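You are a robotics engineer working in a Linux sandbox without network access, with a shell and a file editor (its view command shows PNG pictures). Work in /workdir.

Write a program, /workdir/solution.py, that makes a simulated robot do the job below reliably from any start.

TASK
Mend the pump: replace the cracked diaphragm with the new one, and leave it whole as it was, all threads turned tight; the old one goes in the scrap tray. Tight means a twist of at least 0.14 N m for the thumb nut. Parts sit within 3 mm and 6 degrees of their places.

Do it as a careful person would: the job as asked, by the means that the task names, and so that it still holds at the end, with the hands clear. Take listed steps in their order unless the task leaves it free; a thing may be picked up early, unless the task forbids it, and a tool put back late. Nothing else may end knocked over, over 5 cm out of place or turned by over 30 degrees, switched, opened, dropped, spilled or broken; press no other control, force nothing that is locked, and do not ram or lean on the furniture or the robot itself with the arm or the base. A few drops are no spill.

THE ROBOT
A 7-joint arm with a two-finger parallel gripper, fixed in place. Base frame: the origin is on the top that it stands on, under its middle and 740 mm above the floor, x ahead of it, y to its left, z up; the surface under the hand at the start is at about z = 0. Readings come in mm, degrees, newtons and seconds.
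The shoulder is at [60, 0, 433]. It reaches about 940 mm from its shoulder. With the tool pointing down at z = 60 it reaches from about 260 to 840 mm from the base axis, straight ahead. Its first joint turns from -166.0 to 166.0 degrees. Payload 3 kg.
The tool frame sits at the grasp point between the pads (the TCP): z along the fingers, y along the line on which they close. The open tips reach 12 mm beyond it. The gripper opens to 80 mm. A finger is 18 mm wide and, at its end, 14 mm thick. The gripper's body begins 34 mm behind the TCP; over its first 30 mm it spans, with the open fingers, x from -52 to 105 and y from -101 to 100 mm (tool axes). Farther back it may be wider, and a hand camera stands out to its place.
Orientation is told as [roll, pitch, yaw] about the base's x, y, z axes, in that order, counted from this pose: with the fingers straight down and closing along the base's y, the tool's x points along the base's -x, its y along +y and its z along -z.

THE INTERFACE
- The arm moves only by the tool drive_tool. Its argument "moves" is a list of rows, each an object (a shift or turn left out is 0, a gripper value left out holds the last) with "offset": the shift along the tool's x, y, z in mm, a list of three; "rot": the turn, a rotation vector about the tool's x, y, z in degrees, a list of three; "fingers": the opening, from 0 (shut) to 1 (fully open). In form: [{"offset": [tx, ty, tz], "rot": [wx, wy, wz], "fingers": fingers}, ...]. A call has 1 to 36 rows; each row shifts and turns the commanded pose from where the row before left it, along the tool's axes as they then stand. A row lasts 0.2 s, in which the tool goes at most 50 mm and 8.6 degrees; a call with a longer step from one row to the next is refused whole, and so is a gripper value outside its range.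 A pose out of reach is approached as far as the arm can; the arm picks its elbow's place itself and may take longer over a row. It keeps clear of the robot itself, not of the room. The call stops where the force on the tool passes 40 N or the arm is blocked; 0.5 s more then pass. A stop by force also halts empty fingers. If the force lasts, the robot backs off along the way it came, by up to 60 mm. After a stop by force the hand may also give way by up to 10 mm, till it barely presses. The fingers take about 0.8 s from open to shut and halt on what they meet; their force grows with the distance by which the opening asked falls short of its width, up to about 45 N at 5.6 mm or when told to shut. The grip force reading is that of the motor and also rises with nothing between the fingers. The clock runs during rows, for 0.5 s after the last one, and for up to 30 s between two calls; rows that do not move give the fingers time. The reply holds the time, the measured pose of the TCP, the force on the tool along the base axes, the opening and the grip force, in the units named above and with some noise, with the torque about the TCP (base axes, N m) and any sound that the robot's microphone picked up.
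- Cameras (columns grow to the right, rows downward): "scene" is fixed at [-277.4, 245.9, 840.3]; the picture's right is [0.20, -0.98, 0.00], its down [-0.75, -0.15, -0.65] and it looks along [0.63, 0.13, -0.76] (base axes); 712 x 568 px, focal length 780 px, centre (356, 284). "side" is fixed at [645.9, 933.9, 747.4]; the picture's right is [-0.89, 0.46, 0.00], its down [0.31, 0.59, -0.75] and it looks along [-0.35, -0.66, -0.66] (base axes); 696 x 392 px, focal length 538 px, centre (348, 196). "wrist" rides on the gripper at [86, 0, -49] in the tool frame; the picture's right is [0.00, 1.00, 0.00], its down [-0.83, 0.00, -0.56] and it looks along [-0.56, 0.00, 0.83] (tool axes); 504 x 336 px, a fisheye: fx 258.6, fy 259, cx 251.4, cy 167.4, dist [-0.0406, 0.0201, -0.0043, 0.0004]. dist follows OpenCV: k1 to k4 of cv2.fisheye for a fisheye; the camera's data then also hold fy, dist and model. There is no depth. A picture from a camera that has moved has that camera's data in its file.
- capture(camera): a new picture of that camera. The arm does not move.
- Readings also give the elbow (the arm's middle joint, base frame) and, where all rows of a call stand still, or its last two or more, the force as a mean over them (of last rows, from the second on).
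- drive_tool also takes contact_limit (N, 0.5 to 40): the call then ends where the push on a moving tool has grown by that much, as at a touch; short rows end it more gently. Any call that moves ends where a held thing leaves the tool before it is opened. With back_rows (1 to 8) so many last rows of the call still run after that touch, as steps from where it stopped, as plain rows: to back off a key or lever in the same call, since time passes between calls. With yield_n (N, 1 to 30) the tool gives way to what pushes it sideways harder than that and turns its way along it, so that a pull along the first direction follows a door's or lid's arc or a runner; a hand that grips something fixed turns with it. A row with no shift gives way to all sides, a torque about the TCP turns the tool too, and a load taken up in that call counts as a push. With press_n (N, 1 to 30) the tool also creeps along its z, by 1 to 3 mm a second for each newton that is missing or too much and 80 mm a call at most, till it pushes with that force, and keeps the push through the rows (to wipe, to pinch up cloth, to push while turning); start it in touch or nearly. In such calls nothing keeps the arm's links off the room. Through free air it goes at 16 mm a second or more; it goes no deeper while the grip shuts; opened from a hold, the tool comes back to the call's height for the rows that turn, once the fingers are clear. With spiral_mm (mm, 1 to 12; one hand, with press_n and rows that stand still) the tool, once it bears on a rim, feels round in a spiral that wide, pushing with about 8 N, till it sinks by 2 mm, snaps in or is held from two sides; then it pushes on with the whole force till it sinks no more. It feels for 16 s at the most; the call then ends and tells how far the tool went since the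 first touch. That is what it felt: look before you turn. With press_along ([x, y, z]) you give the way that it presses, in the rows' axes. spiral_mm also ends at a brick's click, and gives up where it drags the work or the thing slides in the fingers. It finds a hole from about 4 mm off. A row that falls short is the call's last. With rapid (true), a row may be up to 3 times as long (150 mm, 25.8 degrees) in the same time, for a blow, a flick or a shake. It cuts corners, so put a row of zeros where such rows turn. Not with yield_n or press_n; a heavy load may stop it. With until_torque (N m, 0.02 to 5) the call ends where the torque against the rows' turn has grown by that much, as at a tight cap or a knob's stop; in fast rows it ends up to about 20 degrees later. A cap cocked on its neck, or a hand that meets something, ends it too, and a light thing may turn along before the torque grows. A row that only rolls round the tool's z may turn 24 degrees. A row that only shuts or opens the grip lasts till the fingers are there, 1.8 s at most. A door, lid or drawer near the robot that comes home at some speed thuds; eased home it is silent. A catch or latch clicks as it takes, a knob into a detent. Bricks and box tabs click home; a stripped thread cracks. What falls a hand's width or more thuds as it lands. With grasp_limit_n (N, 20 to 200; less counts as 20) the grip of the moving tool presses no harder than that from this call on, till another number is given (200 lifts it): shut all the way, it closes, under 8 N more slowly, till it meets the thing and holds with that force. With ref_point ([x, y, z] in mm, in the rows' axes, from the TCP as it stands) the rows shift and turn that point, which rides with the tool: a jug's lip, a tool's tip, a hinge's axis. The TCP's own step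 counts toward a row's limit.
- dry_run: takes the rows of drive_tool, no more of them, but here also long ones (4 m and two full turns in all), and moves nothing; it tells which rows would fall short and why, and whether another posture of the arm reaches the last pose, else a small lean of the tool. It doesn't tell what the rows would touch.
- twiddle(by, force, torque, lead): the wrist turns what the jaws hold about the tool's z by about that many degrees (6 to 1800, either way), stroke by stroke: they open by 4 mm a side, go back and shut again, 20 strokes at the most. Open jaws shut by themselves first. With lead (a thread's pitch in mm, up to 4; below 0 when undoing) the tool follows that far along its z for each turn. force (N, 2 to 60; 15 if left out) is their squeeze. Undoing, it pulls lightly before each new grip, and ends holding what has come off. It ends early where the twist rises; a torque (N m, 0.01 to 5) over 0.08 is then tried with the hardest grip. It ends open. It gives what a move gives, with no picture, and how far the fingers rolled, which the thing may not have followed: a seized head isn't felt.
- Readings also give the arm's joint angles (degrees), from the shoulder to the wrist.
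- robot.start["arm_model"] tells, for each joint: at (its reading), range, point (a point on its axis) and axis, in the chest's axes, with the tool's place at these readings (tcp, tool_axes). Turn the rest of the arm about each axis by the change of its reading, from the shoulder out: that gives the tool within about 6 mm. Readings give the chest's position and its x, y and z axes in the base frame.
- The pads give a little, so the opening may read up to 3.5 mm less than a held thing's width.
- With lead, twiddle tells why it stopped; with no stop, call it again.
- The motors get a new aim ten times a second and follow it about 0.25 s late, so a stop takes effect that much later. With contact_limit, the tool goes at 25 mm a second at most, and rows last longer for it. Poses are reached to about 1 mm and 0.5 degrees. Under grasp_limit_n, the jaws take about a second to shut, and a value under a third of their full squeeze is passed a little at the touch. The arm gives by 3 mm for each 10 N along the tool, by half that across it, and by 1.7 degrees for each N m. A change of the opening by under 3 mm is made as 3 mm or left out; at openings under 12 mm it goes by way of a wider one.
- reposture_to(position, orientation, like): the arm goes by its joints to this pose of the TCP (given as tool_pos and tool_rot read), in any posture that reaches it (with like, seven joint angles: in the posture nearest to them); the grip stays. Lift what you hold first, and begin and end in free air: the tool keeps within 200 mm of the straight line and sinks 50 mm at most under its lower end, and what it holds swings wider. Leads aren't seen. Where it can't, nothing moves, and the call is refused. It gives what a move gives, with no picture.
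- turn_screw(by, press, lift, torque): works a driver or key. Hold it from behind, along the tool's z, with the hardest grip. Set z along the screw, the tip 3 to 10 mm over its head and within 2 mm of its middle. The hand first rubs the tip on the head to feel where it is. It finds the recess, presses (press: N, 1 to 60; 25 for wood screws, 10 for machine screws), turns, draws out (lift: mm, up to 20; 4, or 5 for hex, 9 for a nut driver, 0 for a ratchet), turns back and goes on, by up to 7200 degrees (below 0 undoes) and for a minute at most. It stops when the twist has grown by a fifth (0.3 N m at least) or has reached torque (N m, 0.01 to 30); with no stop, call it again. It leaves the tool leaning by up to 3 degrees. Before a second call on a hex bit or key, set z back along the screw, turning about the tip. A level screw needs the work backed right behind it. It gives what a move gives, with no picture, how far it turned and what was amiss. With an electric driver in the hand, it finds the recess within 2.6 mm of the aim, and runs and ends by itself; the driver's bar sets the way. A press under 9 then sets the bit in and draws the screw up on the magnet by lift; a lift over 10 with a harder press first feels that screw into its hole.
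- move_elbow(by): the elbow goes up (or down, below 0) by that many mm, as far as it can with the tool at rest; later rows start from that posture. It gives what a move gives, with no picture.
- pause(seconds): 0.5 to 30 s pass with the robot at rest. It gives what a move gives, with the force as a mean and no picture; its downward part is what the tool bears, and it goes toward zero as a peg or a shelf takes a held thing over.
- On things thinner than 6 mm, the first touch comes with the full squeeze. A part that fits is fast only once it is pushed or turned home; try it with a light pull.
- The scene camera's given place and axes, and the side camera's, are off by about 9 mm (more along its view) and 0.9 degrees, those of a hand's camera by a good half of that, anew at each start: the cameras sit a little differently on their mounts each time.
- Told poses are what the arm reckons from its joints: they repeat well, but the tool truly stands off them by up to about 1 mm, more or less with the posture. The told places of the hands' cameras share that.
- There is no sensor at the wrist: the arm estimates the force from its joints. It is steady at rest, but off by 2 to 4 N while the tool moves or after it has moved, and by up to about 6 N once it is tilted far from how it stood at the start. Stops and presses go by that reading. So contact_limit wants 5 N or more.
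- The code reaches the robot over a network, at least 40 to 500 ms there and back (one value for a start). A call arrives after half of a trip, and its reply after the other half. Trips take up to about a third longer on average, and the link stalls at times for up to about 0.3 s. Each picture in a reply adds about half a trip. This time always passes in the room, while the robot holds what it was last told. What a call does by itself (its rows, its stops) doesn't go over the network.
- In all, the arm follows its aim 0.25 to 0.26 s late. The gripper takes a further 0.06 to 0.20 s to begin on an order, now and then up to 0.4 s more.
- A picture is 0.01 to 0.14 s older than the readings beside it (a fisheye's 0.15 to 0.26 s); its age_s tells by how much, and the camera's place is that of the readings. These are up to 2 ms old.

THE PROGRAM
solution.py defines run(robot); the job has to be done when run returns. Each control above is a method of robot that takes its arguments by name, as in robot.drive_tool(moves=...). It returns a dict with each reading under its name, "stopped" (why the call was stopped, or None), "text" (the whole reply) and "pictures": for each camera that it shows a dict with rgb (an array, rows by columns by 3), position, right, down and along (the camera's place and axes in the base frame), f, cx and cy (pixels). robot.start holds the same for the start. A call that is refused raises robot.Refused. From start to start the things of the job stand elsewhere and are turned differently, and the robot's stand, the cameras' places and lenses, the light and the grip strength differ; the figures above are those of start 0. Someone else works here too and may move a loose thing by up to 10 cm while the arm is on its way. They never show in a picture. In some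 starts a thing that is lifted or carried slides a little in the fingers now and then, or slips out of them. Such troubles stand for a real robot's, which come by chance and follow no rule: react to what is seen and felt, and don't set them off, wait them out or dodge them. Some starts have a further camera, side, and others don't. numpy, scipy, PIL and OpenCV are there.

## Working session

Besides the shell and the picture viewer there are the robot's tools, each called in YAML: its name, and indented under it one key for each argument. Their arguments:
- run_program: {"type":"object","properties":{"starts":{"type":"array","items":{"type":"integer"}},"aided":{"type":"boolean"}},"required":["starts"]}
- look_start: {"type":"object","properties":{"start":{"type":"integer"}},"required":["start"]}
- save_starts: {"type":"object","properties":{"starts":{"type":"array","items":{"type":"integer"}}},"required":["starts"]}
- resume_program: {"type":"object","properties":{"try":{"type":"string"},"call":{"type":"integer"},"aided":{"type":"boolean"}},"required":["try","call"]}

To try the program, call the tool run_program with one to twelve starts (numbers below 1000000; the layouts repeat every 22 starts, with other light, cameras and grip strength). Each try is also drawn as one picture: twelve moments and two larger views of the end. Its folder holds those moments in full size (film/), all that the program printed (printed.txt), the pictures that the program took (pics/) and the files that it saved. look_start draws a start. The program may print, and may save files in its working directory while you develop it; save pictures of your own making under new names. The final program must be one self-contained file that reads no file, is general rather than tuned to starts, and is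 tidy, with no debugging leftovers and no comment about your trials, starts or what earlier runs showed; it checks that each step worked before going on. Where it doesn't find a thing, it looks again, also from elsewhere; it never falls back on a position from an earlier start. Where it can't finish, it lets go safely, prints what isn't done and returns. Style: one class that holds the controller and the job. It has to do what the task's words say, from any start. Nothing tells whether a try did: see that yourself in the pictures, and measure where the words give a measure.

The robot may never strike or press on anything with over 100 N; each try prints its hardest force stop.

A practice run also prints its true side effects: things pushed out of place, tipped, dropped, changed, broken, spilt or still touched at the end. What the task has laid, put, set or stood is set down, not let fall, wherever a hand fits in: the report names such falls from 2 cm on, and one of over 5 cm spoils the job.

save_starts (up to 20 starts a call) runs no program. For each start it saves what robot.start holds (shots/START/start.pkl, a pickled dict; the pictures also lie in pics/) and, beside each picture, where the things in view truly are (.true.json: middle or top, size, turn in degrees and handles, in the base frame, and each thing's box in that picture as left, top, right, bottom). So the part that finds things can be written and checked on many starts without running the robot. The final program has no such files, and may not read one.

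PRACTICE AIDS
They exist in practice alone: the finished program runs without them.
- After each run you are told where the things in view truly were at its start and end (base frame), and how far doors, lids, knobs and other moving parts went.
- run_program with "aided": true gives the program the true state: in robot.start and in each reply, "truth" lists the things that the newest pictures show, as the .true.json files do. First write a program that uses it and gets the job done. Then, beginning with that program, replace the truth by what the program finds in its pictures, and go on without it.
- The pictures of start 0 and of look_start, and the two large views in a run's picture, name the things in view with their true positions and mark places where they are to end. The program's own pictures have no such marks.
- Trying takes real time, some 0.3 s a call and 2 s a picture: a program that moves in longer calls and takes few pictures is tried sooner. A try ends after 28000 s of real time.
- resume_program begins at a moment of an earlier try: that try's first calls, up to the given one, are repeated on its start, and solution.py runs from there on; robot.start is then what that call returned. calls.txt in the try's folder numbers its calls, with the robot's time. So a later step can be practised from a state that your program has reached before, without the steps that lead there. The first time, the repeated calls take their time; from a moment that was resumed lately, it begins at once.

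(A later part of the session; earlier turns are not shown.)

```bash
cd /workdir; ls runs/061_start254 runs/061_start262; ls runs/061_start254/pics | wc -l; sed -n 1,400p dev/job.py
```

```text
runs/061_start254:
calls.txt
film
film.png
pics
printed.txt
solution.py

runs/061_start262:
calls.txt
film
film.png
pics
printed.txt
solution.py
194
# ---------------------------------------------------------------- the job

STUD_TIP = 125.0
NUT_SEAT, NUT_START = 118.0, 122.6  # the heights of a nut's underside, run down and at the start of its thread
TURNING_HEIGHT = 147.3              # of the TCP round a nut, with the fingertips clear of the head
STROKE, STROKES, PITCH = 216.0, 10, 0.8
TIGHT = 0.2                         # N m: the twist asked for, with a margin
KNURLS = 5                          # the least count of waverings in a stroke that tells of skidding fingers
TRAY_FLOOR = 4.0
BENCH_CLEARANCE = 40.0              # the height that clears the loose things, wherever they may have been moved
REAR = 300.0                        # how far behind the pump the arm goes by choice
WALL_SLANT = 0.35                   # how an unknown tall thing is taken to lean away
ON_EDGE = 76.0                      # the tool's lean for standing a plate on edge
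TRIES = 16
# Shifts, and for plates turns, by which a part that does not go on is offered again.
NUT_NUDGES = ((0, 0), (0, 0), (1.3, 0), (-1.3, 0), (0, 1.3), (0, -1.3))
PLATE_NUDGES = ((0, 0, 0), (0, 0, 0), (1.2, 0, 0), (-1.2, 0, 0), (0, 1.2, 0), (0, -1.2, 0), (0, 0, 1.6), (0, 0, -1.6))


class PumpRepair:
    """Takes the pump apart, swaps its diaphragm and builds it up again."""

    def __init__(self, robot):
        self.robot, self.troubles = robot, (RuntimeError, ValueError, robot.Refused)
        self.read(robot.start)
        self.aim, self.mount = self.tool, np.eye(4)
        self.pump = self.ground = self.walls = None
        self.held = self.grip = None
        self.taken_spots = []
        self.nuts = [thing('thumb nut', NUT, 'brass', (14, 48), 26, seat=NUT_SEAT, repeat=1, lies=(0, 68, 90, 180),
                           lodges=(35, 68, 90, 125, 155), likely=0.6, sure=0.88, width=24, grip=26, elbow_room=32,
                           rolls=170) for _ in LUGS]
        self.head = thing('pump head', HEAD, 'black', (35, 95), 23, seat=109, repeat=360, grip=13.5)
        self.ring = thing('seal ring', RING, 'orange', (18, 60), 4.6, seat=104, repeat=1, lies=(0,),
                          lodges=(18, 38, 60), width=6, grip=12.7, sinks=3.5, elbow_room=45)
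        self.valve = thing('valve plate', VALVE, 'white', (22, 80), 16.5, seat=92)
        self.old = thing('cracked diaphragm', OLD, 'brown', (35, 90), 12, seat=80)
        self.new = thing('new diaphragm', NEW, 'blue', (35, 90), 12, seat=80)
        self.tray = thing('scrap tray', TRAY, 'yellow', (70, 230), 28, repeat=180, lies=(0,))
        self.leaflet = thing('leaflet', LEAFLET, 'paper', (300, 500), 266)
        self.parts = [*self.nuts, self.head, self.valve, self.old, self.new, self.ring]
        self.things = [*self.parts, self.tray, self.leaflet]

    # ------------------------------------------------------------ the arm

    def read(self, reply):
        """Takes in the readings of a reply."""
        self.reply = reply
        self.tool = frame(reply['tool_pos'])
        self.tool[:3, :3] = Rotation.from_euler('xyz', reply['tool_rot'], degrees=True).as_matrix() @ FINGERS_DOWN
        self.width, self.joints = reply['gripper_width'], reply['joint angles']

    def drive(self, rows, trust=0.5, **options):
        """Runs rows and tells whether the tool arrived; trust is how far the reading corrects the reckoned aim."""
        for first in range(0, len(rows), 36):
            batch = rows[first:first + 36]
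            self.read(self.robot.drive_tool(moves=batch, **options))
            if 'blocked' in (self.reply['stopped'] or ''):
                print('The arm met something on its way.')
            for row in batch:
                self.aim = self.aim @ frame(row.get('offset', (0, 0, 0)), row.get('rot', (0, 0, 0)))
            miss, twist = (inverse(self.aim) @ self.tool)[:3, 3], turn_between(self.aim, self.tool)
            if self.reply['stopped'] or np.linalg.norm(miss) > 6 or np.linalg.norm(twist) > 4:
                self.aim = self.tool
                return False
            self.aim = self.aim @ frame(trust * miss, trust * twist)
        return True

    def steps_to(self, poses, step, swing=8.4):
        return steps_along([self.aim, *poses], WRIST_MIDDLE - self.joints[6], step, swing)

    def rows_to(self, poses, step=45.0, swing=8.4):
        return rows_along(self.steps_to(poses, step, swing))

    def move(self, *poses, step=45.0, **options):
        return self.drive(self.rows_to(poses, step) + [{}], **options)

    def feel(self, pose, force, step=4.0):
        """Moves slowly until the tool touches something; tells whether it got all the way without."""
        return self.drive(self.rows_to([pose], step), trust=0.0, contact_limit=force)

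    def fingers(self, opening):
        self.drive([{'fingers': min(opening / 80, 1.0)}], trust=0.0)

    def laden_hand(self):
        """The hand and the held part as one body, in the tool's frame."""
        return joined([(hand(round(self.width)), frame()), (self.held.body, self.grip)])

    def ceiling(self, *poses):
        """The height at which the hand crosses the bench; a held part goes no higher than the pump makes it."""
        if self.held is None:
            return CRUISE
        points = skeleton(self.laden_hand())
        tops = [apply(part.pose, skeleton(part.body))[:, 2].max()
                for part in self.parts if part is not self.held and self.on_pump(part)]
        return max([STUD_TIP + 4, *tops]) + 8 - min((points @ pose[2, :3]).min() for pose in poses)

    def floor(self, tool):
        """The least height at which the hand, with the held part, passes well clear of everything at a pose."""
        body, top = self.laden_hand(), self.ceiling(tool)
        heights = np.arange(rested(body, tool, BENCH_CLEARANCE)[2, 3], top, 15)[::-1]
        return min(itertools.takewhile(lambda z: self.room([raised(tool, z)], body) > 13, heights), default=top)

    def way_up(self, *poses, step=40):
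        return way_down(self.aim, self.ceiling(self.aim, *poses), step)[-2::-1]

    def way_to(self, pose, step=40):
        return self.way_up(pose, step=step) + way_down(pose, self.ceiling(self.aim, pose))

    def low_way(self, pose):
        """A way to a pose that keeps the held part as low as the things under it allow."""
        steps = self.steps_to([pose], 25, 8)
        floors = ndimage.maximum_filter1d([self.floor(step) for step in steps], 3)
        floors[[0, -1]] = np.maximum(floors[[0, -1]], (self.aim[2, 3], pose[2, 3]))
        heights = np.minimum(np.maximum.accumulate(floors), np.maximum.accumulate(floors[::-1])[::-1])
        across = [raised(step, z) for step, z in zip(steps, heights)]
        return way_down(self.aim, heights[0])[-2:0:-1] + across + way_down(pose, heights[-1] - 40)

    def short_rows(self, way):
        """Asks on which legs of a way the arm would fall short."""
        text = self.robot.dry_run(moves=self.rows_to(way, 150, 40))['text']
        return [int(row) for row in re.findall(r'\d+', text.partition('(')[0])] if 'fall short' in text else []

    def reachable(self, pose, *further):
        """Tells whether the arm, once it is up, gets to a pose and on through further ones."""
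        return all(row <= len(self.way_up(pose)) for row in self.short_rows([*self.way_to(pose), *further]))

    def ways_to(self, pose):
        """Ways to a pose, one by one, the best first; a part that would roll after a fall is carried low."""
        if self.held is not None and self.held.rolls:
            way = self.low_way(pose)
            if not self.short_rows(way[:-1:2] + way[-1:]):
                yield way
        yield self.way_to(pose)
        yield self.way_to(pose, NO_LIMIT)
        self.unwind()
        yield self.way_to(pose)

    def rise(self):
        """Goes up to the height for crossing the bench."""
        for step in (40, NO_LIMIT):
            if not self.way_up() or self.move(*self.way_up(step=step)):
                return

    def unwind(self):
        """Goes up high and puts the elbow back over the line from the shoulder to the tool."""
        self.rise()
        place = (self.pump if self.pump is not None else self.aim)[:3, 3] * [1, 1, 0] + LOFTY * UP
        self.move(shifted(self.aim, place - self.aim[:3, 3]))
        like = [azimuth(place), 0, 0, self.joints[3], 0, self.joints[5], WRIST_MIDDLE]
        with contextlib.suppress(self.robot.Refused):
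            self.read(self.robot.reposture_to(position=place.tolist(), orientation=[0, 0, wrap(easy_yaw(place))],
                                              like=like))
            self.aim = self.tool

    def unhook(self):
        """Frees the arm if it has the mast in its crook, which bars the way to the bench; the elbow is kept high."""
        elbow, place = np.array(self.reply['elbow']), self.tool[:3, 3]
        ahead, left, _ = apply(inverse(level(elbow, bearing(place - elbow))), MAST)
        if ahead < 0 or left > 60 or azimuth(place) < LEFTMOST:
            return
        self.move(hand_at(place, 90), hand_at(place, 180))
        for pose in round_the_mast(place):
            if not self.move(pose, step=12):
                raise RuntimeError('the arm does not get out from behind the mast')
            self.read(self.robot.move_elbow(by=100))

    def travel(self, pose):
        """Goes up, across and down to a pose; tells whether the hand got there with what it held."""
        if (self.held is None and abs(self.joints[2]) > 100 and self.aim[2, 3] > CRUISE - 6
                and math.dist(pose[:2, 3], SHOULDER[:2]) > 300):
            self.unwind()
        for way in self.ways_to(pose):
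            arrived = self.move(*way)
            if self.dropped() or self.reply['stopped']:
                break
            if arrived:
                return True
        return False

    def dropped(self):
        """Tells whether the held part has left the fingers, and notes about where it fell."""
        if self.held is None or self.width > min(8, self.held.width / 3):
            return False
        print(f'The {self.held.name} slipped from the fingers.')
        fallen = self.tool @ self.grip
        self.held.pose = level(fallen[:3, 3] * [1, 1, 0], yaw_of(fallen))
        self.held.astray = self.held.fell = True
        self.held = None
        self.rise()
        return True

    # ------------------------------------------------------------ seeing

    def look(self):
        """A view from the hand's camera."""
        view = make_view(self.robot.capture(camera='wrist')['pictures']['wrist'])
        view.pose = view.pose @ self.mount
        view.hand = [(hand(self.width, camera=False), self.tool)]
        return view

    def scene(self, *but):
        """All that is known to stand on the bench, and what is in the hand."""
        placed = [(item.body, self.tool @ self.grip if item is self.held else item.pose)
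                  for item in self.things if item.pose is not None and not any(item is other for other in but)]
        return [(MOTOR, self.pump), *placed]

    def look_round(self, place, z):
        """Three views from over a place, a third of a turn apart; fewer if the arm meets something."""
        self.travel(hand_at((*place[:2], z), easy_yaw(place) - 120))
        views = [self.look()]
        while len(views) < 3 and not self.reply['stopped']:
            self.drive(roll(-120) + [{}])
            views.append(self.look())
        return views

    def pump_sightings(self):
        """Views in which to seek the pump: those at hand, then new ones from over where the hand began."""
        yield [make_view(picture) for picture in self.robot.start['pictures'].values()]
        yield [make_view(self.robot.capture(camera=name)['pictures'][name]) for name in self.robot.start['pictures']]
        ahead = min(azimuth(self.robot.start['tool_pos']), LEFTMOST)
        for way in (ahead, ahead - 28, min(ahead + 28, LEFTMOST)):
            yield self.look_round(SHOULDER + polar(430, way), LOFTY)

    def find_pump(self):
        """Finds the pump and, by it, how the hand's camera truly sits; gives the views from high over it."""
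        for views in self.pump_sightings():
            rough = best_of(map(pump_in, views))
            if rough.score < LIKELY:
                continue
            high = self.look_round(rough.pose[:3, 3], LOFTY)
            rough = reconciled(high)
            if rough.score < 0.8 * LIKELY:
                continue
            place, near = rough.pose[:3, 3], []
            for k in range(3):
                self.travel(hand_at(place + polar(35, 120 * k, CRUISE), easy_yaw(place) + 120 - 120 * k))
                near.append(self.look())
            found = calibrated(high + near, rough)
            if found.score > 0.62:
                self.pump, self.mount = found.pose, found.mount
                for view in high:
                    view.pose = view.pose @ self.mount
                return high
        raise RuntimeError('the pump is not to be found')

    def survey(self):
        """Learns where the pump, the loose things and the free bench are."""
        self.unhook()
        views = self.find_pump()
        for part in (self.head, self.valve, self.old):
            part.pose = shifted(self.pump, part.seat * UP)
        for nut, lug in zip(self.nuts, LUGS):
            nut.pose = self.on_thread(lug, NUT_SEAT)
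        for item in (self.new, self.tray):
            found = best_of(self.recognise([view], item) for view in views)
            item.pose = found.pose if found.score > LIKELY else None
        self.ground, self.walls = free_bench(views, self.pump[:3, 3], self.scene())
        found = leaflet_in(views, self.pump, self.ground, self.scene())
        if found.score > LIKELY:
            self.leaflet.pose = found.pose
            self.walls[self.gaps(self.leaflet, outline(self.walls, self.pump[:3, 3])) < 35] = NO_LIMIT

    def candidates(self, views, item):
        """Points of the bench where views show an unexplained patch of the thing's paint."""
        places, centre = [], self.pump[:3, 3]
        for view in views:
            for place in patches(view, item.paint, item.height / 2, item.across, self.scene(item)):
                on_bench = self.ground is None or margin(self.ground, centre, place) > -70
                fresh = all(math.dist(place[:2], other[:2]) > 15 for other in places)
                if on_bench and fresh and math.dist(place, centre) < 600:
                    places.append(place * [1, 1, 0])
        return places

    def on_pump(self, item):
        return item.pose is not None and item.pose[2, 3] > 60 and math.dist(item.pose[:2, 3], self.pump[:2, 3]) < 65

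    def taken(self, item, pose):
        """Tells whether a nut is taken for another one."""
        return pose is not None and item.body is NUT and any(
            math.dist(apply(nut.pose, NUT_HEAD * UP), apply(pose, NUT_HEAD * UP)) < 15
            for nut in self.nuts if nut is not item)

    def stud_poses(self, part):
        """The ways in which a part may hang or sit on the studs."""
        if part.body is NUT:
            poses = [self.on_thread(lug, NUT_START) for lug in LUGS]
            return [pose for pose in poses if not self.taken(part, pose)]
        return [self.pump @ level(z * UP, turn) for z in np.arange(part.seat, STUD_TIP + 3, 4)
                for turn in np.arange(0, part.repeat, 60)]

    def recognise(self, views, item):
        """The best fit of a thing in views: where it was, on the studs, or wherever its paint shows."""
        around, fits = self.scene(item), []
        if item.pose is not None:
            fits.append(search(views, item.body, [item.pose], around, roam=8))
        roam = 30 if item is self.tray else 14
        for place in self.candidates(views, item):
            fits.append(search(views, item.body, resting_poses(item, place), around, roam))
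        if item.seat is not None and len(views) == 2:
            fits.append(search(views, item.body, self.stud_poses(item), around, roam=4, freedom=LOOSE))
            if best_of(fits).score < item.sure:
                between = [self.pump @ level(item.seat * UP, turn) for turn in np.arange(0, item.repeat, 10)]
                fits.append(search(views, item.body, between, around, roam=24, freedom=LOOSE))
                fits += lodged(views, item, around)
        return best_of(found for found in fits if not self.taken(item, found.pose))

    def recognise_valve(self, views):
        """The best fit of the valve plate, which may have lost its ring."""
        self.valve.body = VALVE
        whole = self.recognise(views, self.valve)
        self.valve.body = BARE_VALVE
        bare = self.recognise(views, self.valve)
        if whole.score < bare.score - 0.03 or self.ring.pose is not None:
            return bare
        self.valve.body = VALVE
        return whole

    def catch_up(self, view, but):
        """Notes the new places of other things on the bench under the hand that a view shows to have been moved."""
        for item in (self.tray, *self.parts):
            if item is but or item.pose is None or self.on_pump(item):
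                continue
            around, near = self.scene(item), math.dist(item.pose[:2, 3], self.tool[:2, 3]) < 220
            if near and len(visible_edges(view, item.body, item.pose, around).pixel) > 30:
                there = fit([view], item.body, item.pose, around, (1, 1, 0, 0, 0, 1), (3,))
                found = there if there.score > item.sure else self.recognise([view], item)
                if found.score > max(item.sure, there.score + 0.15):
                    item.pose = squared(item, found.pose)

    def views_over(self, place):
        """Takes two views of a place, one by one, from the travelling height and not across the pump."""
        out, from_pump = math.dist(place[:2], SHOULDER[:2]), place[:2] - self.pump[:2, 3]
        stand = SHOULDER * [1, 1, 0] + polar(np.clip(out, 300, 740), azimuth(place), CRUISE)
        while self.gaps(self.leaflet, stand[None] + 30 * UP)[0] < 110:
            stand += 10 * unit(self.pump[:3, 3] + CRUISE * UP - stand)
        yaw = yaw_of(self.aim)
        if out > 740 or out < 280:
            yaw = azimuth(place) + 180 * (out > 740)
        elif 25 < np.linalg.norm(from_pump) < 140:
            yaw = bearing(from_pump) + 180
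        strain = np.clip(wrap(yaw - easy_yaw(stand)), -WRIST_SPAN, WRIST_SPAN)
        self.travel(hand_at(stand, easy_yaw(stand) + strain))
        yield self.look()
        self.drive(roll(math.copysign(80, strain)) + [{}])
        yield self.look()

    def places_to_try(self, item):
        """Where to look for a thing: where it was, at the pump, then wherever views from high up show its paint."""
        if item.pose is not None:
            yield item.pose[:3, 3]
            yield self.pump[:3, 3]
        for x, y in ((0, 0), (0, -130), (230, -60), (-230, -60)):
            stand = apply(self.pump, (x, y, 0))
            if 280 < math.dist(stand[:2], SHOULDER[:2]) < 740:
                places = self.candidates(self.look_round(stand, LOFTY), item)
                yield from [place for place in sorted(places, key=lambda p: math.dist(p, stand))
                            if margin(self.walls, self.pump[:3, 3], place) > 0][:5]

    def locate(self, item):
        """Finds where a thing lies now, and gives the views that showed it."""
        for place in self.places_to_try(item):
            for _ in range(3):
                taking = self.views_over(place)
                views = [next(taking)]
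                if item.shunned or item.fell:
                    self.catch_up(views[0], item)
                known = item.pose is not None and not item.astray
                found = search(views, item.body, [item.pose] if known else [], self.scene(item), roam=8)
                if found.score < item.sure:
                    views.append(next(taking))
                    found = self.recognise_valve(views) if item is self.valve else self.recognise(views, item)
                if found.score < item.likely:
                    break
                if math.dist(found.pose[:2, 3], place[:2]) < 45:
                    item.pose, item.astray = squared(item, found.pose), False
                    return views
                place, item.pose, item.astray = found.pose[:3, 3], found.pose, True
        raise RuntimeError(f'the {item.name} is not to be found')

    def measure_grip(self):
        """Looks at how the held part sits in the fingers; tells whether it could be made out."""
        view, part = self.look(), self.held
        around, best = self.scene(part), Record(score=0.0)
        for slide, tip in itertools.product((0, 4, 8), (0, 12, -12, 26, -26)):
            guess = self.tool @ frame(slide * UP, (0, tip, 0)) @ self.grip
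            found = fit([view], part.body, guess, around, (2, 2, 3, 4, 4, 4), (6, 4, 2, 2), roam=6)
            best = found if found.score > best.score + 0.06 else best
            if best.score > (0.85 if part.body is NUT else 0.62):
                break
        seen = best.score > (LIKELY if part.body is NUT else 0.42)
        if seen:
            self.grip = inverse(self.tool) @ best.pose
            if part is self.ring and tilt_of(self.grip) > 165:
                self.grip[2, 3] = max(self.grip[2, 3], part.grip)
        return seen

    # ------------------------------------------------------------ planning

    def gaps(self, item, points):
```

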